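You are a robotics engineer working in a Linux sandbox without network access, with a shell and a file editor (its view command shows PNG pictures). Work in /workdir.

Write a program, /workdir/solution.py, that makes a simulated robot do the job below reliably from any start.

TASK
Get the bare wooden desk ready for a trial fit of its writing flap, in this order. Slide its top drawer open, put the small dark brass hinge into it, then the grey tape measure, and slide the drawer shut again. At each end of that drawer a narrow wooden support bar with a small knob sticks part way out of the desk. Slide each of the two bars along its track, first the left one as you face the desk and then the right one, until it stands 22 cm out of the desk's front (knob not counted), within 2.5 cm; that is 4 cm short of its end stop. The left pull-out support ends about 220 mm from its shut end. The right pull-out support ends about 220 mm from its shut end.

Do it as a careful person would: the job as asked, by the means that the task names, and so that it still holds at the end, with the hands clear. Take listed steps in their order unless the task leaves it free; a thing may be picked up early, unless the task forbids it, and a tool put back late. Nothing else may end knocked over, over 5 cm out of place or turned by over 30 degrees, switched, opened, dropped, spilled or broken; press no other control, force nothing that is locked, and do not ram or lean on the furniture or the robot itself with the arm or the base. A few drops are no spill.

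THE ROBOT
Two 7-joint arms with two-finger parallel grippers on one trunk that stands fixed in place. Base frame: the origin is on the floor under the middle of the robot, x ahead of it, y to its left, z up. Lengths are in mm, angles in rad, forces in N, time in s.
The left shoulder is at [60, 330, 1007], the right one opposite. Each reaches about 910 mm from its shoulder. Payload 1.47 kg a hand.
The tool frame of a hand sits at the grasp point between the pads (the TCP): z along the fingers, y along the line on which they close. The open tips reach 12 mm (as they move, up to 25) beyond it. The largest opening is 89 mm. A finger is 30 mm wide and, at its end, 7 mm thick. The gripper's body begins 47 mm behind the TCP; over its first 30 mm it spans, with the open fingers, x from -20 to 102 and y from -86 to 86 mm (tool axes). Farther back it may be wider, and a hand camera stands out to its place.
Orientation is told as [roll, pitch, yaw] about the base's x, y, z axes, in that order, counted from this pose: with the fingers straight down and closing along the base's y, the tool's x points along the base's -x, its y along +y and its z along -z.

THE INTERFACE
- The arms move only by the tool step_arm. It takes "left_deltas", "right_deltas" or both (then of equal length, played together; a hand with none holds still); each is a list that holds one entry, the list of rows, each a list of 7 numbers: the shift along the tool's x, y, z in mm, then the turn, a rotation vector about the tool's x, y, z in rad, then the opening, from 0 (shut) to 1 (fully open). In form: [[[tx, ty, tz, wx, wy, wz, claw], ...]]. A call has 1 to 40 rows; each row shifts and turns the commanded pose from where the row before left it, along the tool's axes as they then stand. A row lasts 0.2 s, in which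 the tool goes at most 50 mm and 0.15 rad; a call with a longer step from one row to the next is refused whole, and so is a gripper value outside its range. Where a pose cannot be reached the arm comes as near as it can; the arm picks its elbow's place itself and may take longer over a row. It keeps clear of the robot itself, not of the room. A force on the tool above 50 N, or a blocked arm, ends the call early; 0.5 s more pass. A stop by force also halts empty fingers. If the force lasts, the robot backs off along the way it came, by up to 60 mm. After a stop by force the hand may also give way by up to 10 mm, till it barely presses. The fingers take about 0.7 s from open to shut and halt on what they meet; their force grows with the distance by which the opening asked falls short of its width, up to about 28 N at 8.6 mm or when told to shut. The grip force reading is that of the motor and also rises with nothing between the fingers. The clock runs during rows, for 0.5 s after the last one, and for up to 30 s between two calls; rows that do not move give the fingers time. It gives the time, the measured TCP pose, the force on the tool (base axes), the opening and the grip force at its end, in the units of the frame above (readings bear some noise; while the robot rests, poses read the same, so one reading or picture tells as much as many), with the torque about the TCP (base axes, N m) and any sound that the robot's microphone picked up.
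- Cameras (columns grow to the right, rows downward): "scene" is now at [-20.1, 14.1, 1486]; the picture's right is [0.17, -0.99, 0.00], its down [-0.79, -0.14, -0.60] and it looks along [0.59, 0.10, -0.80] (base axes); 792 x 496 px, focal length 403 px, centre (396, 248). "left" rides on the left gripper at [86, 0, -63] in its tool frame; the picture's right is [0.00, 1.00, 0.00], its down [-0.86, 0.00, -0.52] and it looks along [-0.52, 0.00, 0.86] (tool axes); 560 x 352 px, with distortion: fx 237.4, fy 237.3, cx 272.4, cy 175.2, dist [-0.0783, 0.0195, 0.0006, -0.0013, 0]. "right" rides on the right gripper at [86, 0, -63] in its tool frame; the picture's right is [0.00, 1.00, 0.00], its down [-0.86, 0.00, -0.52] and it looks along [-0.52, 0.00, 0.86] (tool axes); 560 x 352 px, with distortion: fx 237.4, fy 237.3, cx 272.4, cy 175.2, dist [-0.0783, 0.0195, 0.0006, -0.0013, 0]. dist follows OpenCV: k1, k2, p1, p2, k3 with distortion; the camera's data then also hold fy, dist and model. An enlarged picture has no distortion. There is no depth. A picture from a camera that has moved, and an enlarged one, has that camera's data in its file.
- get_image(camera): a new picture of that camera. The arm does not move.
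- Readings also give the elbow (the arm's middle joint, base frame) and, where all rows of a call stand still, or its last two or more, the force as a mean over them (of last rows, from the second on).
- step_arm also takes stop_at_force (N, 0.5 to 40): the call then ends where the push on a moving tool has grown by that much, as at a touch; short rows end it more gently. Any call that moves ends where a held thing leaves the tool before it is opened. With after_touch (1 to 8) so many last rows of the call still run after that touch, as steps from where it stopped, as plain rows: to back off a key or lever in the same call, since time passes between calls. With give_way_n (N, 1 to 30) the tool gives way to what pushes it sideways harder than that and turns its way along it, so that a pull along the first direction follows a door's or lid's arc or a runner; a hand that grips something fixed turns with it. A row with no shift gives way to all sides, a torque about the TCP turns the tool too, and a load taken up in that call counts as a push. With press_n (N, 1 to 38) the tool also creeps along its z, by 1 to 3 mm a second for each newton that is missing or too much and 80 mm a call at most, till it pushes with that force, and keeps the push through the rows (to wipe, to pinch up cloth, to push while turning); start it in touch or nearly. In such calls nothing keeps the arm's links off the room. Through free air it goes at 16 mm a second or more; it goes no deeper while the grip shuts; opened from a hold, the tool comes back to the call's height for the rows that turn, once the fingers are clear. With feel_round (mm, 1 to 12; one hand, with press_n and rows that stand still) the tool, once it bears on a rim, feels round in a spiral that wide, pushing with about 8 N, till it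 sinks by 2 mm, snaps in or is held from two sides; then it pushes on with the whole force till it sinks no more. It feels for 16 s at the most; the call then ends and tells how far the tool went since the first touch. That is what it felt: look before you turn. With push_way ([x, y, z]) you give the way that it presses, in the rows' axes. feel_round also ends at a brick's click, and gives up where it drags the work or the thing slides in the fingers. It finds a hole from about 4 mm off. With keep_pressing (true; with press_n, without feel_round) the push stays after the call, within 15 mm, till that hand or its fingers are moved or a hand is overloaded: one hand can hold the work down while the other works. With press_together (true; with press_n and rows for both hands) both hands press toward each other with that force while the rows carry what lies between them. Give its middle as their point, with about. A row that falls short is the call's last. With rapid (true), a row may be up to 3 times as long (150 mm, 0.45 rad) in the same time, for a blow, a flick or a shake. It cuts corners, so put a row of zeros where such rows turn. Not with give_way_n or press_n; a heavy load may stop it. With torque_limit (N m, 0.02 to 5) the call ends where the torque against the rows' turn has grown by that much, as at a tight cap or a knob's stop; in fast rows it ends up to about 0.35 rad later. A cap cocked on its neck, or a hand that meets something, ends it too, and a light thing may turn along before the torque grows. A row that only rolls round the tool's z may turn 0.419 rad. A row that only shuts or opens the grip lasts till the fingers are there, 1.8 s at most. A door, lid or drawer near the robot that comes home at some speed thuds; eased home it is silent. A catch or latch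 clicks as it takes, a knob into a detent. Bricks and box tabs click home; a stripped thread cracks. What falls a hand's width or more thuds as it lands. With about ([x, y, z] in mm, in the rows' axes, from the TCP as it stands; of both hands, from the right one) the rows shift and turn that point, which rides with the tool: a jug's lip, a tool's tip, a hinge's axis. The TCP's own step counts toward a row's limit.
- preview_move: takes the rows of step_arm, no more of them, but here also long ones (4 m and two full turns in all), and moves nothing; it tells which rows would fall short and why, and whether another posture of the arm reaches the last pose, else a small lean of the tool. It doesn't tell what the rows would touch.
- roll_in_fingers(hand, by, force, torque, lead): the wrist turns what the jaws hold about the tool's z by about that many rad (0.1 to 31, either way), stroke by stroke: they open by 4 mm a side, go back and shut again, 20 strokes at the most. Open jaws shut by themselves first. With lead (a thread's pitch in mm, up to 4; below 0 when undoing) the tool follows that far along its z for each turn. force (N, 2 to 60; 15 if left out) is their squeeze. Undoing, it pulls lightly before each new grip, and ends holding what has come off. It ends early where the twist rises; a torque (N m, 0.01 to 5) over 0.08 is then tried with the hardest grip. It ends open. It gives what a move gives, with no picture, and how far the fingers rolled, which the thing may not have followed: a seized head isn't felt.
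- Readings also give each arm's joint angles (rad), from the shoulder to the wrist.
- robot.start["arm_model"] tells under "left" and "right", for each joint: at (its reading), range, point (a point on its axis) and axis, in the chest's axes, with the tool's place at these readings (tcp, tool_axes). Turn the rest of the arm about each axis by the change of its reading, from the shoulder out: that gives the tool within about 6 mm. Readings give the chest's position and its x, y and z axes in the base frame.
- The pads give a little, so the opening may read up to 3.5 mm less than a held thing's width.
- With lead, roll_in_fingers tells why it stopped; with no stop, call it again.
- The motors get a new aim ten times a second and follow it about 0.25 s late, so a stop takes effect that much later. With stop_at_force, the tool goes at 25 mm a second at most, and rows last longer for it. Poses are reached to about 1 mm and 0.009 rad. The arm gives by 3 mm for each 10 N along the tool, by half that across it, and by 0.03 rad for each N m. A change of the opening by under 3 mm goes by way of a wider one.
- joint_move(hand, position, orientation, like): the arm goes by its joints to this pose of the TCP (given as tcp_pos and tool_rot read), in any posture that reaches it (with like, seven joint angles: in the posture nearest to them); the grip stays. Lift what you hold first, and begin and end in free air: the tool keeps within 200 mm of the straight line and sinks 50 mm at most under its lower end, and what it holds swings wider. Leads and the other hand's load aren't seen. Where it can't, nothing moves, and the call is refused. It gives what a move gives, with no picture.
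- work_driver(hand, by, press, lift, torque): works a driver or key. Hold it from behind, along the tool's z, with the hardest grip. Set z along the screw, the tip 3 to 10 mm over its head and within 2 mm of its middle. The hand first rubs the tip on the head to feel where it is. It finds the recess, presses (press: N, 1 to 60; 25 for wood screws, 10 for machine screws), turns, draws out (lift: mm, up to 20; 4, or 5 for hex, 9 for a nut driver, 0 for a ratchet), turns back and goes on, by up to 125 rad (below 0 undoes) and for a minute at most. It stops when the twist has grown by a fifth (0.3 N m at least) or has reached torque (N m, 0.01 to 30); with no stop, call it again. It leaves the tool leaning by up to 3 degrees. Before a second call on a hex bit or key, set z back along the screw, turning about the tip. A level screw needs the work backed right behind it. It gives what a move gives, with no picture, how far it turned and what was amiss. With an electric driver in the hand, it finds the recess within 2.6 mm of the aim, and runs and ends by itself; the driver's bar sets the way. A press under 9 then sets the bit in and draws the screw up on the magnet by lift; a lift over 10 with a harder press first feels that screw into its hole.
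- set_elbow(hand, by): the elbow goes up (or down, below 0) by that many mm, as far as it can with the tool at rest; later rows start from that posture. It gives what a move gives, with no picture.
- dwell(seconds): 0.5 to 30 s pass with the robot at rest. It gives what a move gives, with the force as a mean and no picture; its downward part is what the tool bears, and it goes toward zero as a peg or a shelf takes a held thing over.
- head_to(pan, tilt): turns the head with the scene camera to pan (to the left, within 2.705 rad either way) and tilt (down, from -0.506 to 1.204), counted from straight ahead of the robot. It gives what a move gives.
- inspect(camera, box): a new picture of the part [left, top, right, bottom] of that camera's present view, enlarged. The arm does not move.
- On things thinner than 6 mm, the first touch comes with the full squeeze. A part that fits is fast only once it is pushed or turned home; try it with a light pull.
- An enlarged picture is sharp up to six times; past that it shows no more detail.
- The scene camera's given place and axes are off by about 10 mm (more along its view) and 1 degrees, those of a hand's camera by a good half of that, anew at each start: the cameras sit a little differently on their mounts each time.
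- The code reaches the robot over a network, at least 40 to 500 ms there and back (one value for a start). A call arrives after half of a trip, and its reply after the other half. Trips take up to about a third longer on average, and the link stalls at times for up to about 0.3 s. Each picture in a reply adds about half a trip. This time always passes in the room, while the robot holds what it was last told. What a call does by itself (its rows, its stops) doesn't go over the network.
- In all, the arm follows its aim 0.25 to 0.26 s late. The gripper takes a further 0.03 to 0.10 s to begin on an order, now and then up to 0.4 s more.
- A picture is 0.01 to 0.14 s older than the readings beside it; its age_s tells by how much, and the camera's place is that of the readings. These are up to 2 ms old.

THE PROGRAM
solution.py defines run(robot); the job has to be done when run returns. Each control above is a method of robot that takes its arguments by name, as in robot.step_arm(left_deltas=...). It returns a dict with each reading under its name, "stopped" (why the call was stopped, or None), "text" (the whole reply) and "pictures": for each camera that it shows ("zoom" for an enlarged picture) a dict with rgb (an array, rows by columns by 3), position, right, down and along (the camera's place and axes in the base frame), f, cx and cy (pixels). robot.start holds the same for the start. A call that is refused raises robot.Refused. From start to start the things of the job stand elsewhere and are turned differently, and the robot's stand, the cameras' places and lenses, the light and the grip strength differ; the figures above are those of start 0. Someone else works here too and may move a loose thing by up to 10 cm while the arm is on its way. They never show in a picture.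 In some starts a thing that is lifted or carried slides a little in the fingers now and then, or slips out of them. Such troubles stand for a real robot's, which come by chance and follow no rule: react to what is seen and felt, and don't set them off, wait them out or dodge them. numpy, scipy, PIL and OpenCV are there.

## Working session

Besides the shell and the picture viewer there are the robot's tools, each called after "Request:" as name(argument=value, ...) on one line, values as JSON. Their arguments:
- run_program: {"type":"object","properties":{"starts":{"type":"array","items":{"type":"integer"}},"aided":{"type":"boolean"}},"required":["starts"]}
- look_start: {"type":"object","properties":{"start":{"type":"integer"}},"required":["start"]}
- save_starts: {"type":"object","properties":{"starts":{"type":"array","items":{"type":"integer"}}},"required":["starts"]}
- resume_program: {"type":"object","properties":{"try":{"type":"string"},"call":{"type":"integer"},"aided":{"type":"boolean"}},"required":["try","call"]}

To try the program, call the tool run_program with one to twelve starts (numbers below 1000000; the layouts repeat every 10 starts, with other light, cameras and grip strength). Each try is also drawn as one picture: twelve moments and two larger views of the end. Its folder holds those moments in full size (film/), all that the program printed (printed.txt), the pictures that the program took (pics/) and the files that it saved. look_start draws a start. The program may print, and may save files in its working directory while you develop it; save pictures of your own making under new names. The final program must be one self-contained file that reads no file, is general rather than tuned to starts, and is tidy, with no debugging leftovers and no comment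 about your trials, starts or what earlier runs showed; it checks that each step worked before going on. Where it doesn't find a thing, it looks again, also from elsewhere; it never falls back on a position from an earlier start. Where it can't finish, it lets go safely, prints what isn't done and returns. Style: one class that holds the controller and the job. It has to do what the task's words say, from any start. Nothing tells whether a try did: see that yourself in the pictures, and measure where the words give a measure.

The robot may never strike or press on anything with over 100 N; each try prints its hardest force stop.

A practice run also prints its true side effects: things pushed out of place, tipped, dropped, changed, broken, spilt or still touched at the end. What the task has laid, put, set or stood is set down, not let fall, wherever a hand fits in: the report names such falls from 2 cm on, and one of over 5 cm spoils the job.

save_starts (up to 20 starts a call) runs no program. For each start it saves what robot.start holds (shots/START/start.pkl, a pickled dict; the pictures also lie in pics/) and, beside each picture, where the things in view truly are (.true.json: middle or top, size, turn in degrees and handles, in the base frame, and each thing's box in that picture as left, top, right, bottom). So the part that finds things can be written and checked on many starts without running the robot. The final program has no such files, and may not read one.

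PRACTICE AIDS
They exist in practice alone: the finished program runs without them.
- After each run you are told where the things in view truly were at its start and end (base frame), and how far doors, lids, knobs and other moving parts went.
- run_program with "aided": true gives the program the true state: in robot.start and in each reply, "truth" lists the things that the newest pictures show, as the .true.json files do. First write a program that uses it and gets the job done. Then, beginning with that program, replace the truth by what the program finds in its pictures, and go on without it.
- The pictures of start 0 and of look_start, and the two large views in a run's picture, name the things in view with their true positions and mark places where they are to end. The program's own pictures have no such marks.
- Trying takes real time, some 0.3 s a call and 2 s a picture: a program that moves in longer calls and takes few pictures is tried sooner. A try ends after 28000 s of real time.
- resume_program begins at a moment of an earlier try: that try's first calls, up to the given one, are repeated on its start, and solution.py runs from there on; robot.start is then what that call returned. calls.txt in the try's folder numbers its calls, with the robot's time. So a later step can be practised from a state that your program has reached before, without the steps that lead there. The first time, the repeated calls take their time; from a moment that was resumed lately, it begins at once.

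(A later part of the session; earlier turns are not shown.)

```bash
cd /workdir; ls; ls dev v runs; cat dev/lib.py; cat dev/aided.py; cat dev/mk.py
```

```text
dev
pics
runs
shots
solution.py
start0
v
dev:
aided.py
e1.py
e2.py
e3.py
e4.py
e5.py
e6.py
e7.py
kin.py
lib.py
mk.py
post.py

runs:
002_start3
003_start3
004_start0
005_start3
006_start3
007_start3
008_start20
008_start21
008_start22
008_start23
008_start24
008_start25
008_start26
008_start27
008_start28
008_start29
009_start20
010_start26
010_start27
010_start30
010_start31
010_start32
010_start33
010_start34
010_start35
010_start36
010_start37
010_start38
010_start39

v:
a.png
b.png
m1.py
mont.py
s26.png
s27.png
tab.py
import numpy as np, cv2, pickle, time
from scipy.spatial.transform import Rotation as Rot
R0=np.diag([-1.,1,-1])
def rpy(r,p,y): return Rot.from_euler('xyz',[r,p,y]).as_matrix()@R0
def tilt(a,yaw=0.): return rpy(0,-np.radians(a),np.radians(yaw))
class B:
    def __init__(s,robot):
        s.r=robot; s.st=dict(robot.start); s.g={h:1.0 for h in('left','right')}; s.n=0; s.log=[]
        s.truth={}
        s.upd(robot.start)
    def upd(s,o):
        s.st.update(o)
        for t in (o.get('truth') or []) if not isinstance(o.get('truth'),dict) else o['truth'].get('things',[]):
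            s.truth[t['name']]=t
        return o
    def pose(s,h): return np.array(s.st[h+'_tcp_pos']),rpy(*s.st[h+'_tool_rot'])
    def rows(s,h,p,R,g,step=40,turn=0.12,n=None):
        p0,Ra=s.pose(h); p=np.array(p,float)
        if R is None: R=Ra
        w=Rot.from_matrix(Ra.T@R).as_rotvec()
        n=n or max(1,int(np.ceil(np.linalg.norm(p-p0)/step)),int(np.ceil(np.linalg.norm(w)/turn)))
        out=[]
        for i in range(n):
            Ri=Ra@Rot.from_rotvec(w*i/n).as_matrix()
            out.append([*map(float,Ri.T@(p-p0)/n),*map(float,w/n),float(g)])
        return out
    def show(s,h,tag=''):
        o=s.st
        print(tag,h,'t',o['time'],o[h+'_tcp_pos'],o[h+'_tool_rot'],'F',o[h+'_ft_force'],'w',o[h+'_grip_width'],o[h+'_grasp_force'],'q',o[h+'_joint angles'],'stop',o['stopped'])
    def move(s,h,p,R=None,g=None,step=40,n=None,tag='',**k):
        if g is not None: s.g[h]=g
        rows=s.rows(h,p,R,s.g[h],step,n=n)
        for i in range(0,len(rows),40):
            o=s.upd(s.r.step_arm(**{h+'_deltas':[rows[i:i+40]]},**k))
            if o['stopped']: break
        s.show(h,tag+' ->%s'%np.round(p,1).tolist())
        return o
    def grip(s,h,g):
        s.g[h]=g
        o=s.upd(s.r.step_arm(**{h+'_deltas':[[[0,0,0,0,0,0,g]]]})); s.show(h,'grip'); return o
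    def keep(s,name,pic,extra=None):
        d=dict(pic); d['truth']=dict(s.truth); d['st']={k:v for k,v in s.st.items() if k not in('pictures','arm_model','truth')}
        pickle.dump(d,open(name+'.pkl','wb')); cv2.imwrite(name+'.png',pic['rgb'][:,:,::-1]); return pic
    def pic(s,cam,name):
        o=s.upd(s.r.get_image(camera=cam)); return s.keep(name,o['pictures'][cam])
    def zoom(s,cam,box,name):
        o=s.upd(s.r.inspect(camera=cam,box=[int(b) for b in box])); return s.keep(name,o['pictures']['zoom'])
def proj(pic,P):
    d=np.atleast_2d(P)-pic['position']; x=d@pic['right']/(d@pic['along']); y=d@pic['down']/(d@pic['along'])
    if 'dist' in pic:
        k1,k2,p1,p2,k3=pic['dist']; r2=x*x+y*y; k=1+k1*r2+k2*r2*r2+k3*r2**3
        x,y=x*k+2*p1*x*y+p2*(r2+2*x*x),y*k+p1*(r2+2*y*y)+2*p2*x*y
    return np.c_[pic['cx']+pic['f']*x,pic['cy']+pic.get('fy',pic['f'])*y]
def ray(pic,uv):
    uv=np.atleast_2d(np.array(uv,float))
    K=np.array([[pic['f'],0,pic['cx']],[0,pic.get('fy',pic['f']),pic['cy']],[0,0,1]])
    xy=cv2.undistortPoints(uv.reshape(-1,1,2),K,np.array(pic.get('dist',np.zeros(5)),float)).reshape(-1,2)
    return xy[:,:1]*pic['right']+xy[:,1:]*pic['down']+pic['along']
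def hit(pic,uv,axis,val):
    d=ray(pic,uv); return pic['position']+d*((val-pic['position'][axis])/d[:,axis])[:,None]
def tb(a,yaw=0.): return tilt(a,yaw)@np.diag([-1.,-1,1])
def prev(b,h,poses):
    p,R=b.pose(h); rows=[]
    for q,S in poses:
        q=np.array(q,float); rows.append([*map(float,R.T@(q-p)),*map(float,Rot.from_matrix(R.T@S).as_rotvec()),1.0]); p,R=q,S
    return b.r.preview_move(**{h+'_deltas':[rows]})['text']
def tipz(w): return 12+np.sqrt(55**2-(35.465-(89-w)/2)**2)-42.04
SIDE={'left':1,'right':-1}
class A(B):
    def path(s,h,poses,g=None,step=40,tag='',**k):
        if g is not None: s.g[h]=g
        p0,Ra=s.pose(h); rows=[]
        for p,R in poses:
            p=np.array(p,float); w=Rot.from_matrix(Ra.T@R).as_rotvec()
            n=max(1,int(np.ceil(np.linalg.norm(p-p0)/step)),int(np.ceil(np.linalg.norm(w)/.12)))
            for i in range(n):
                Ri=Ra@Rot.from_rotvec(w*i/n).as_matrix()
                rows.append([*map(float,Ri.T@(p-p0)/n),*map(float,w/n),float(s.g[h])])
            p0,Ra=p,R
        for i in range(0,len(rows),40):
            o=s.upd(s.r.step_arm(**{h+'_deltas':[rows[i:i+40]]},**k))
            if o['stopped']: break
        s.show(h,tag+' ->%s'%np.round(p,1).tolist())
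        if 'sound' in o['text'] or 'hear' in o['text']: print('   TEXT',[l for l in o['text'].split('\n') if 'sound' in l or 'hear' in l])
        return o
    def ready(s,h): return (np.array([330,330.*SIDE[h],1050]),tb(0))
    def parked(s,h): return (np.array([210,570.*SIDE[h],1050]),tb(0))
    def park(s,h):
        s.path(h,[s.ready(h)],g=1,tag='ready')
        s.upd(s.r.joint_move(hand=h,position=s.parked(h)[0].tolist(),orientation=[0,0,np.pi],like=[-.5,-.78,-.33,2.4,-.23,1.5,-.7])); s.show(h,'jm')
    def at(s,u,v,z): return s.o+[u,v,z]
    def thing(s,n):
        t=s.truth[n]; print('   ',n,t['centre'],t.get('yaw'),t.get('tilt'),'t',s.st['time']); return t
    def overview(s,name):
        p=s.pic('scene',name); u,v=proj(p,s.at(20,0,720))[0]; w=p['f']*.6
        s.zoom('scene',[max(0,u-w),max(0,v-w*.626),min(792,u+w),min(496,v+w*.626)],name+'z')
    def drawer(s,opening):
        h,kv=s.dh,s.dv; R=tb(45); D=s.D; u0=0 if opening else -D
        if opening:
            s.path(h,[s.ready(h),(s.at(-60,kv,900),tb(15)),(s.at(-55,kv,860),tb(20))],g=1); s.pic(h,'knob_a')
            s.path(h,[(s.at(-45,kv,770),tb(35))],g=1); s.pic(h,'knob_b')
        else:
            s.path(h,[s.ready(h),(s.at(u0-35,kv,860),tb(10))],g=1); s.pic(h,'knob_c')
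        s.path(h,[(s.at(u0-45,kv,715),R),(s.at(u0-40,kv,693),R)],g=.7)
        s.path(h,[(s.at(u0-15,kv,693),R)],step=5,stop_at_force=3,tag='touch')
        p,_=s.pose(h); s.path(h,[(p+[-5,0,0],R)]); s.grip(h,0)
        p,_=s.pose(h)
        if opening: s.home=p; s.path(h,[(p+[-D,0,0],R)],step=15,give_way_n=6,tag='pull')
        else:
            s.path(h,[(s.home+[-8,0,0],R)],step=15,give_way_n=6,tag='push')
            s.path(h,[(s.home+[8,0,0],R)],step=1,stop_at_force=12,tag='home')
        s.grip(h,.7); p,_=s.pose(h)
        s.path(h,[(p+[-15,0,25],R),(p+[-15,0,170],tb(10))],tag='away'); s.park(h)
    def item(s,name,key,slot):
        for attempt in range(3):
            s.overview(f'{key}{attempt}_sc'); t=s.thing(name); c=np.array(t['centre']); h='left' if c[1]>0 else 'right'
            def centre():
                t=s.thing(name); c=np.array(t['centre']); y=np.radians(t['yaw'])
                if key=='h': c=c-10*np.array([np.cos(y),np.sin(y),0])
                return c,(t['yaw']+90)%180-90
            c,yaw=centre()
            def grasp(c,yaw,a,up=0):
                R=tb(a,yaw)
                if key=='t': return c+[0,0,7+up]-R@[0,0,6],R
                p=c-R@[-9*min(1,a/15),0,tipz(50)]; p[2]=760+up-(R@[-15,0,tipz(66)])[2]; return p,R
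            for a in (10,20,30,40):
                g=grasp(c,yaw,a)
                if 'every' in prev(s,h,[s.ready(h),grasp(c,yaw,a,110),(g[0]+[20,0,0],g[1])]): break
            print('tilt',a,h)
            s.path(h,[s.ready(h),grasp(c,yaw,a,110)],g=1); s.pic(h,f'{key}{attempt}_a'); c,yaw=centre()
            s.path(h,[grasp(c,yaw,a,75)],g=1); s.pic(h,f'{key}{attempt}_b'); c,yaw=centre()
            s.path(h,[grasp(c,yaw,a,15 if key=='h' else 55)],g=66/89); s.pic(h,f'{key}{attempt}_c'); c,yaw=centre()
            g=grasp(c,yaw,a); R=g[1]
            if key=='h':
                s.path(h,[grasp(c,yaw,a,8)]); s.path(h,[grasp(c,yaw,a,-6)],step=2,stop_at_force=3,tag='touch')
                s.path(h,[(s.pose(h)[0]+[0,0,2],R)],g=54/89)
            else: s.path(h,[g],step=15)
            s.grip(h,0); p,_=s.pose(h); s.pic(h,f'{key}{attempt}_g')
            up=35
            o=s.path(h,[(p+[0,0,up],R)],step=12,tag='lift'); s.pic(h,f'{key}{attempt}_l'); s.thing(name)
            R=tb(a); u=-(102*np.cos(np.radians(a))-60*np.sin(np.radians(a))+22)
            q=s.at(u,slot,p[2]+up)
            if not o['stopped']: o=s.path(h,[(q,R),(q+[0,0,-118-up+10],R)],step=25,tag='carry'); s.pic(h,f'{key}{attempt}_d'); s.thing(name)
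            if o['stopped'] or s.st[h+'_grip_width']<15:
                print('LOST',o['text']); p,R=s.pose(h); s.path(h,[(np.r_[p[:2],900],R)],g=1); s.park(h); continue
            s.path(h,[(q+[0,0,-118-up-10],R)],step=2,stop_at_force=3,tag='down')
            s.grip(h,(s.st[h+'_grip_width']+20)/89); s.path(h,[(q+[0,0,20],R)],step=25); s.pic(h,f'{key}{attempt}_e'); s.thing(name)
            s.park(h); return
    def bar(s,h):
        v=388*SIDE[h]; R=tb(15); n=h+' pull-out support'
        s.path(h,[s.ready(h),(s.at(-170,v,880),tb(15))],g=1); s.pic(h,'bar_'+h+'_a')
        out=s.truth[n]['now']
        s.path(h,[(s.at(-out-60,v,790),R)]); s.pic(h,'bar_'+h+'_b')
        s.path(h,[(s.at(-out-40,v,730),R),(s.at(-out-28,v,700),R)],g=.55,step=20); s.grip(h,0); p,_=s.pose(h); s.pic(h,'bar_'+h+'_g')
        s.path(h,[(p+[out-220,0,0],R)],step=12,give_way_n=6,tag='pull'); s.grip(h,.55); p,_=s.pose(h)
        s.path(h,[(p+[-6,0,40],R),(p+[0,0,150],tb(5))],g=.55); s.grip(h,1); s.pic(h,'bar_'+h+'_e'); print('now',s.truth[n]['now']); s.park(h)
import sys
def run(robot):
    sys.stdout=open('log.txt','w',buffering=1)
    s=A(robot)
    m=np.array(s.truth['top desk drawer']['handles']).mean(0); s.o=np.array([m[0]+20,m[1],0])
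    for h in SIDE:
        p,R=s.pose(h); s.path(h,[(np.array([340,SIDE[h]*max(SIDE[h]*p[1],200),1050]),R)])
        s.upd(robot.joint_move(hand=h,position=s.parked(h)[0].tolist(),orientation=[0,0,np.pi],like=[-.5,-.78,-.33,2.4,-.23,1.5,-.7])); s.show(h,'jm')
    s.upd(robot.head_to(pan=0.,tilt=.85)); s.pic('scene','first')
    s.upd(robot.head_to(pan=float(np.arctan2(m[1],m[0])),tilt=.85)); s.overview('ov')
    s.dv=min((210,-210),key=lambda v:abs(m[1]+v)); s.dh='left' if m[1]+s.dv>0 else 'right'; s.D=205
    s.drawer(True)
    s.item('brass hinge','h',110); s.item('tape measure','t',0)
    s.overview('in')
    s.drawer(False)
    s.overview('shut')
    s.bar('left'); s.bar('right'); s.overview('end')
import sys
a=open('/workdir/dev/aided.py').read(); a=a[:a.index('import sys\ndef run')]
open('/workdir/solution.py','w').write(open('/workdir/dev/lib.py').read()+a+open(sys.argv[1]).read())
```

```bash
cd /workdir; cat dev/kin.py; cat v/mont.py; ls runs/008_start20; cat shots/0/*.true.json | head -150
```

```text
import sys; sys.path.insert(0,'/workdir/dev')
from lib import *
np.set_printoptions(precision=3,suppress=True,linewidth=200)
M=pickle.load(open('/workdir/shots/0/start.pkl','rb'))['arm_model']
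def rod(a,t):
    K=np.array([[0,-a[2],a[1]],[a[2],0,-a[0]],[-a[1],a[0],0]]); return np.eye(3)+np.sin(t)*K+(1-np.cos(t))*K@K
def fk(h,q):
    m=M[h]; R=np.eye(3); t=np.array([0,0,1007.]); P=[];A=[]
    for p,a,q0,qi in zip(m['point'],m['axis'],m['at'],q):
        p=np.array(p);a=np.array(a)/np.linalg.norm(a)
        P.append(R@p+t);A.append(R@a)
        S=rod(a,qi-q0); t=t+R@(p-S@p); R=R@S
    tcp=R@m['tcp']+t; T=R@np.array(m['tool_axes']).T
    P=np.array(P);A=np.array(A)
    J=np.vstack([np.cross(A,tcp-P).T/1000,A.T])
    return tcp,T,J,P
def ik(h,q,p,R,it=20):
    lo,hi=np.array(M[h]['range']).T; q=np.array(q,float)
    for _ in range(it):
        tcp,T,J,_=fk(h,q)
        e=np.r_[(p-tcp)/1000,Rot.from_matrix(R@T.T).as_rotvec()]
        if np.abs(e).max()<2e-4: break
        J=J.copy()
        for k in range(3):
            dq=J.T@np.linalg.solve(J@J.T+1e-5*np.eye(6),e)
            bad=((q+dq>hi)&(dq>0))|((q+dq<lo)&(dq<0))
            if not bad.any(): break
            J[:,bad]=0
        dq*=min(1,.3/np.abs(dq).max()); q=np.clip(q+dq,lo,hi)
    return q,np.linalg.norm(e[:3])*1000+np.linalg.norm(e[3:])*200
def follow(h,q,poses):
    lo,hi=np.array(M[h]['range']).T
    out=[];worst=0;mar=9
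    p0,Ra,_,_=fk(h,q)
    for p,R in poses:
        p=np.array(p,float); w=Rot.from_matrix(Ra.T@R).as_rotvec(); n=int(max(np.linalg.norm(p-p0)/20,np.linalg.norm(w)/.07))+1
        for i in range(1,n+1):
            q,e=ik(h,q,p0+(p-p0)*i/n,Ra@Rot.from_rotvec(w*i/n).as_matrix()); worst=max(worst,e); mar=min(mar,(q-lo).min(),(hi-q).min())
        out.append(q); p0,Ra=p,R
    return np.array(out),worst,mar
if __name__=='__main__':
    q=[0.613,-0.833,-0.815,2.384,-0.574,1.431,-3.061]; print(fk('left',q)[:2])
    print(follow('left',q,[([438,202,746],tilt(45)),([368,380,776],tilt(45)),([438,272,806],tilt(0)),([618,82,886],tilt(25)),([668,82,886],tilt(0))]))
    q=pickle.load(open('shots/3/start.pkl','rb'))['left_joint angles']; print(q)
    print(follow('left',q,[([458,132,826],tilt(45)),([538,132,686],tilt(45)),([562,202,692],tilt(45)),([362,202,692],tilt(45)),([338,202,746],tilt(45)),([418,92,936],tilt(0)),([488,-8,936],tilt(0)),([488,-8,673],tilt(0))]))
import sys,cv2,numpy as np
out,cols=sys.argv[1],int(sys.argv[2]); fs=sys.argv[3:]
ims=[cv2.imread(f) for f in fs]
h=max(i.shape[0] for i in ims); w=max(i.shape[1] for i in ims)
rows=(len(ims)+cols-1)//cols
M=np.zeros((rows*h,cols*w,3),np.uint8)
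for k,(im,f) in enumerate(zip(ims,fs)):
    im=im.copy(); cv2.putText(im,f.split('/')[-1][:-4],(4,16),0,.55,(0,255,255),1)
    M[k//cols*h:k//cols*h+im.shape[0],k%cols*w:k%cols*w+im.shape[1]]=im
cv2.imwrite(out,M)
bar_left_a.pkl
bar_left_a.png
bar_left_b.pkl
bar_left_b.png
bar_left_e.pkl
bar_left_e.png
bar_left_g.pkl
bar_left_g.png
bar_right_a.pkl
bar_right_a.png
bar_right_b.pkl
bar_right_b.png
bar_right_e.pkl
bar_right_e.png
bar_right_g.pkl
bar_right_g.png
calls.txt
end.pkl
end.png
endz.pkl
endz.png
film
film.png
first.pkl
first.png
h0_a.pkl
h0_a.png
h0_b.pkl
h0_b.png
h0_c.pkl
h0_c.png
h0_d.pkl
h0_d.png
h0_e.pkl
h0_e.png
h0_g.pkl
h0_g.png
h0_l.pkl
h0_l.png
h0_sc.pkl
h0_sc.png
h0_scz.pkl
h0_scz.png
in.pkl
in.png
inz.pkl
inz.png
knob_a.pkl
knob_a.png
knob_b.pkl
knob_b.png
knob_c.pkl
knob_c.png
log.txt
ov.pkl
ov.png
ovz.pkl
ovz.png
pics
printed.txt
shut.pkl
shut.png
shutz.pkl
shutz.png
solution.py
t0_a.pkl
t0_a.png
t0_b.pkl
t0_b.png
t0_c.pkl
t0_c.png
t0_d.pkl
t0_d.png
t0_e.pkl
t0_e.png
t0_g.pkl
t0_g.png
t0_l.pkl
t0_l.png
t0_sc.pkl
t0_sc.png
t0_scz.pkl
t0_scz.pngcat: 'shots/0/*.true.json': No such file or directory
```

```bash
cd /workdir; ls shots/0 pics | head -30; python3 v/mont.py v/a.png 2 runs/008_start2{0,1,2,3,4,9}/first.png; python3 v/mont.py v/b.png 2 runs/008_start2{0,1,5,9}/ovz.png; python3 -c "
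import pickle,pprint
d=pickle.load(open('runs/008_start20/ovz.pkl','rb'))
print({k:(v if k not in ('rgb','truth','st') else getattr(v,'shape',None)) for k,v in d.items()})
pprint.pprint(d['truth'],width=200,compact=True)
"
```

```text
pics:

shots/0:
pics
start.pkl
{'position': array([ -18.7,   28.6, 1492.5]), 'right': array([ 0.3248, -0.9458,  0.    ]), 'down': array([-0.7106, -0.244 , -0.6599]), 'along': array([ 0.6241,  0.2143, -0.7513]), 'f': 660.0, 'cx': 368.5, 'cy': 258.6, 'age_s': 0.096, 'rgb': (496, 792, 3), 'truth': None, 'st': None}
{'brass hinge': {'centre': [721.0, 302.0, 762.0], 'foot_top_z': [760.0, 765.0], 'name': 'brass hinge', 'size': [24.0, 50.0, 5.0], 'tilt': 0, 'yaw': 180.0},
 'dusty shelf board': {'centre': [745.0, 12.0, 764.0], 'foot_top_z': [760.0, 769.0], 'name': 'dusty shelf board', 'size': [300.0, 140.0, 9.0], 'tilt': 0, 'yaw': -89.0},
 'left pull-out support': {'axis': [-1.0, 0.0, 0.0],
                           'centre': [749.0, 600.0, 686.0],
                           'handles': [[522.0, 600.0, 690.0]],
                           'moves': 'slides',
                           'name': 'left pull-out support',
                           'now': 100.0,
                           'shut_open': [0.0, 260.0]},
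 'right pull-out support': {'axis': [-1.0, 0.0, 0.0],
                            'centre': [749.0, -176.0, 686.0],
                            'handles': [[522.0, -176.0, 690.0]],
                            'moves': 'slides',
                            'name': 'right pull-out support',
                            'now': 100.0,
                            'shut_open': [0.0, 260.0]},
 'steel parts dish': {'centre': [745.0, 462.0, 781.0], 'foot_top_z': [760.0, 802.0], 'name': 'steel parts dish', 'size': [150.0, 146.0, 42.0], 'tilt': 0, 'yaw': 180.0},
 'tape measure': {'centre': [730.0, 212.0, 793.0], 'foot_top_z': [760.0, 827.0], 'name': 'tape measure', 'size': [72.0, 32.0, 67.0], 'tilt': 1, 'yaw': 180.0},
 'top desk drawer': {'axis': [-1.0, 0.0, 0.0],
                     'centre': [811.0, 212.0, 670.0],
                     'handles': [[618.0, 2.0, 686.0], [618.0, 422.0, 686.0]],
                     'moves': 'slides',
                     'name': 'top desk drawer',
                     'now': 0.0,
                     'shut_open': [0.0, 300.0]}}
```

View /workdir/v/a.png

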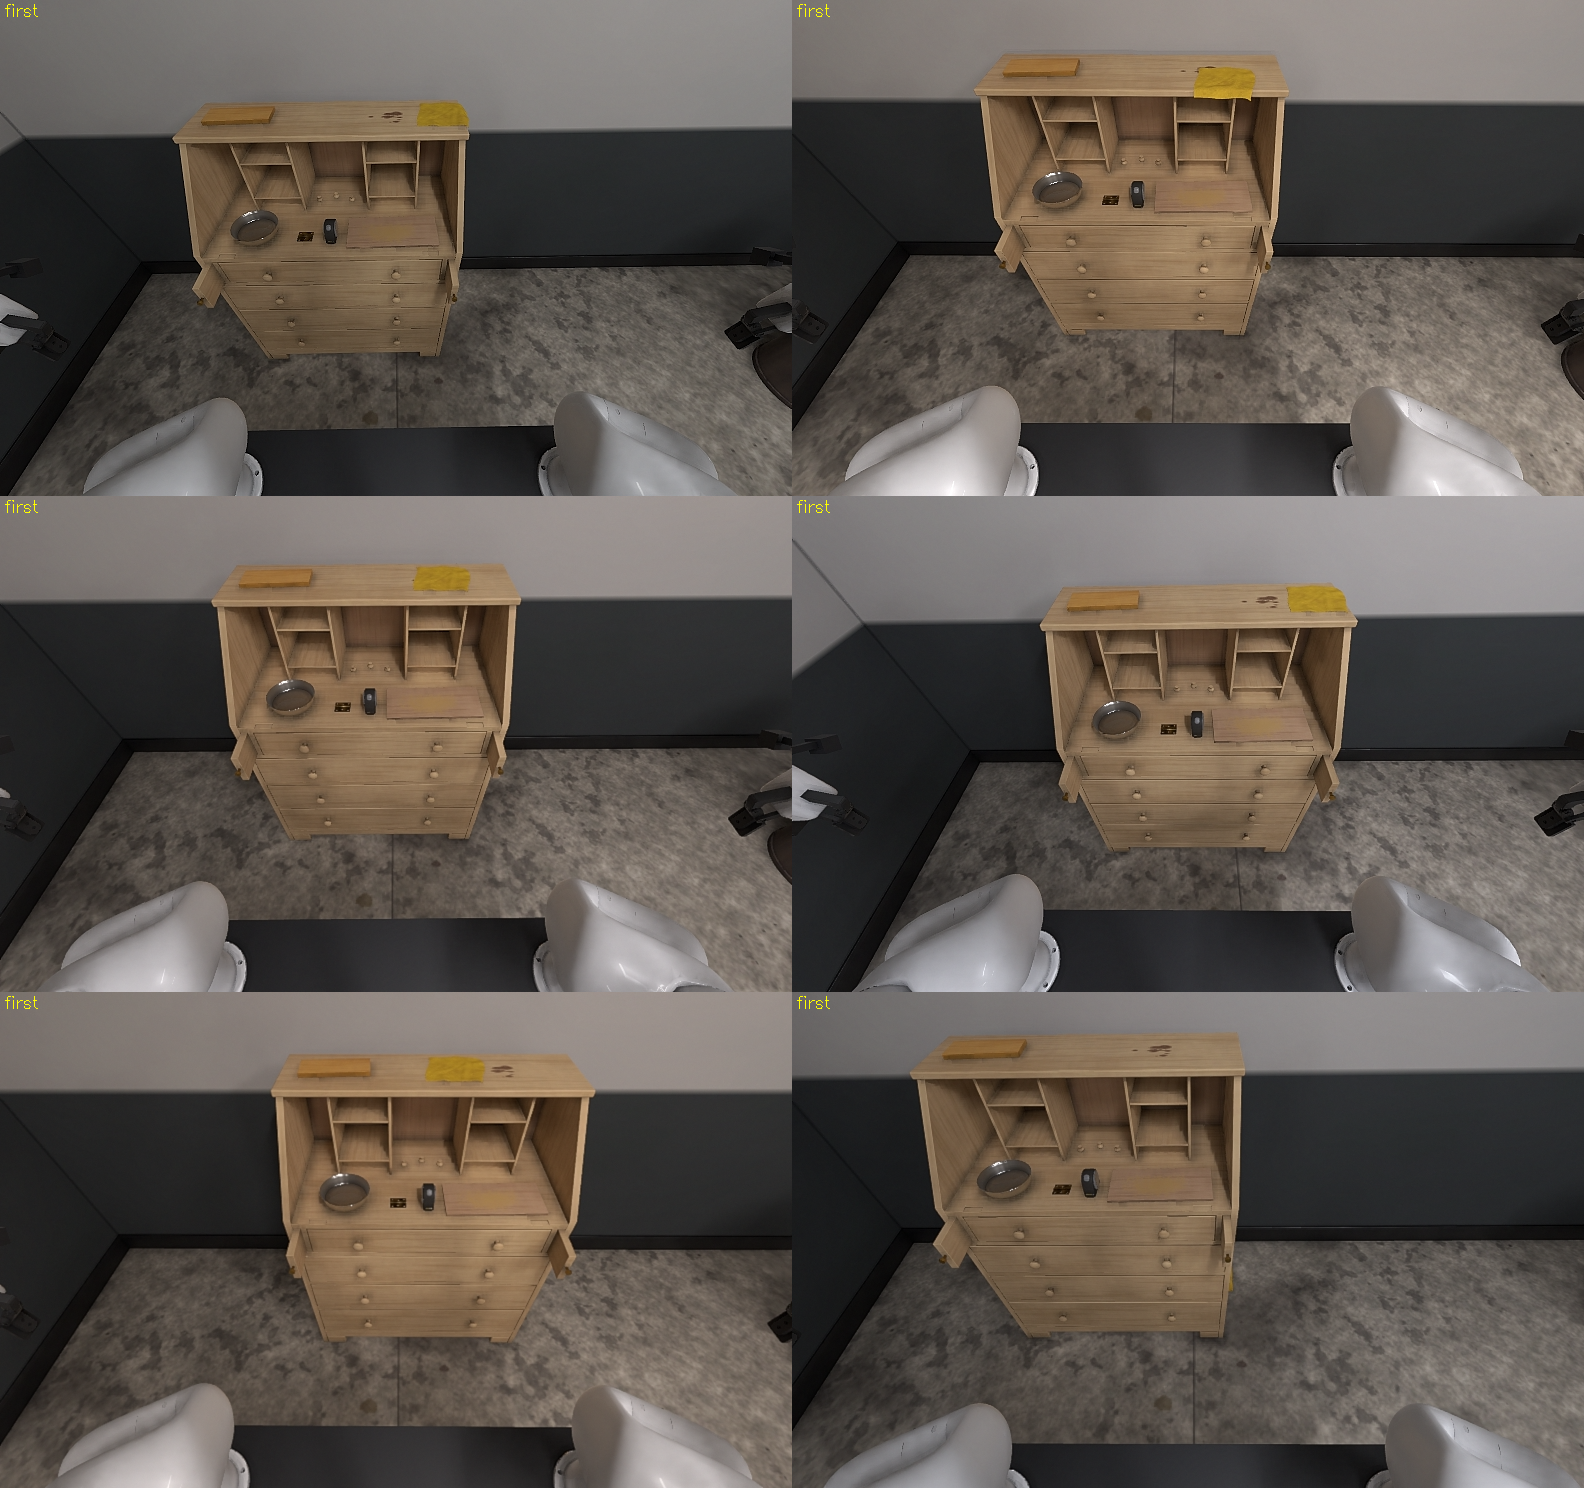

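View /workdir/v/b.png

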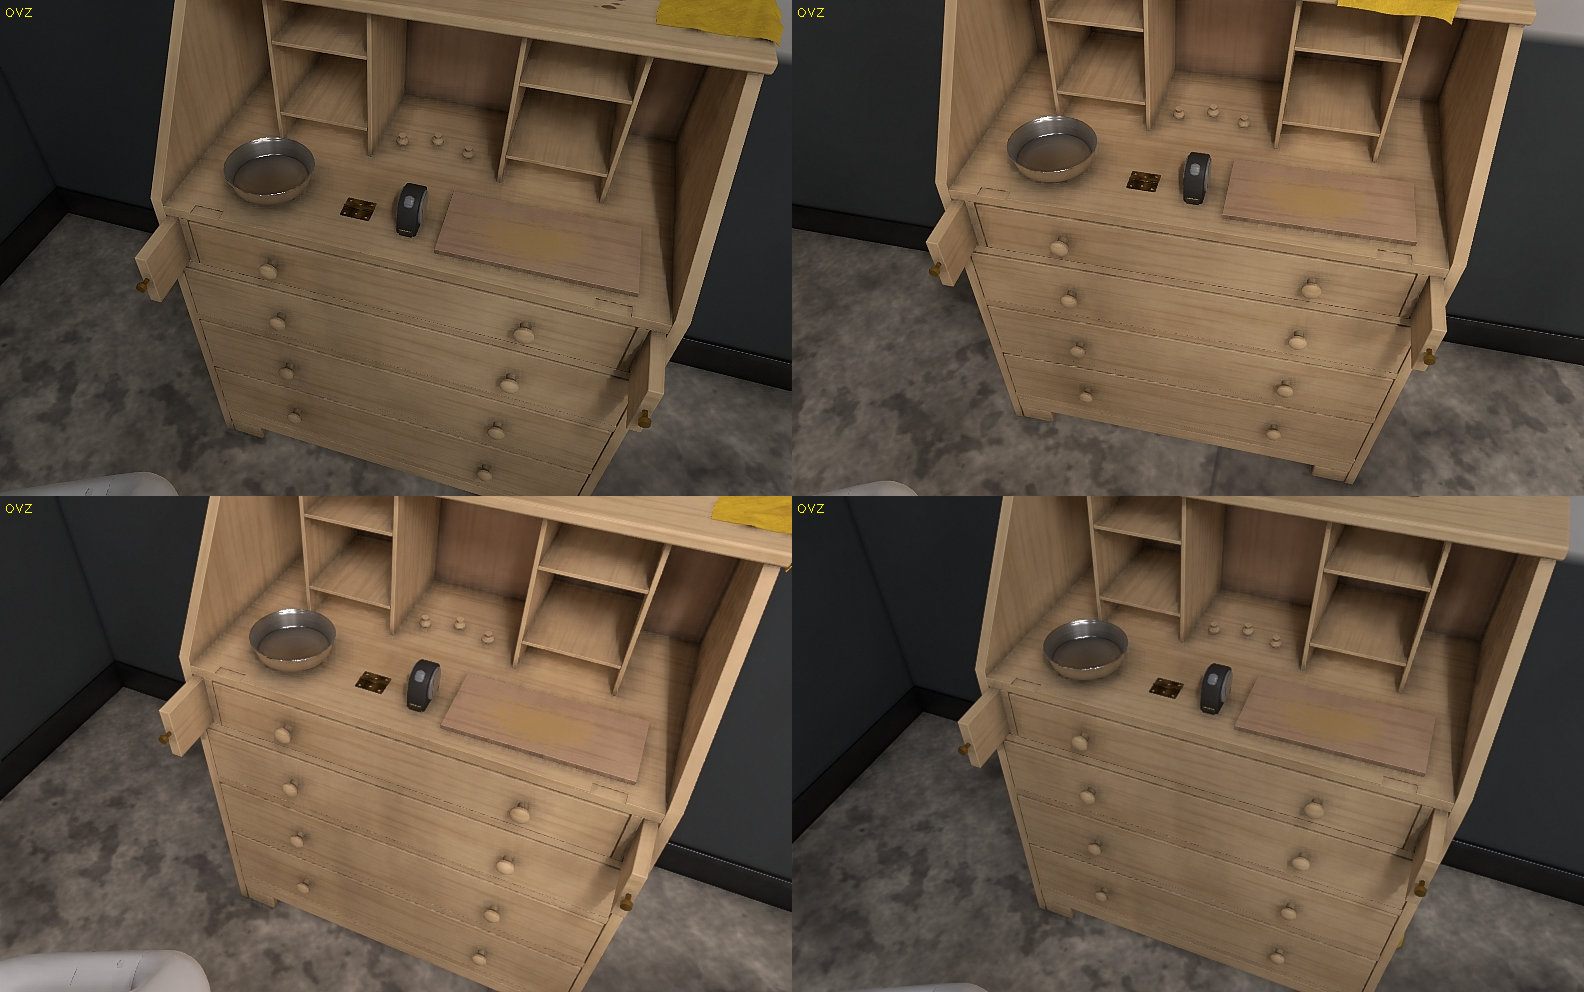

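```bash
cd /workdir; python3 v/mont.py v/a.png 3 runs/008_start2{0,4}/{knob_a,knob_b,knob_c,bar_left_a,bar_left_b,bar_left_e,bar_right_a,bar_right_b,bar_right_e}.png; python3 v/mont.py v/b.png 3 runs/008_start2{0,9}/{h0_a,h0_b,h0_c,h0_e,t0_a,t0_b,t0_c,t0_d,t0_e}.png
```

```text
(no output)
```

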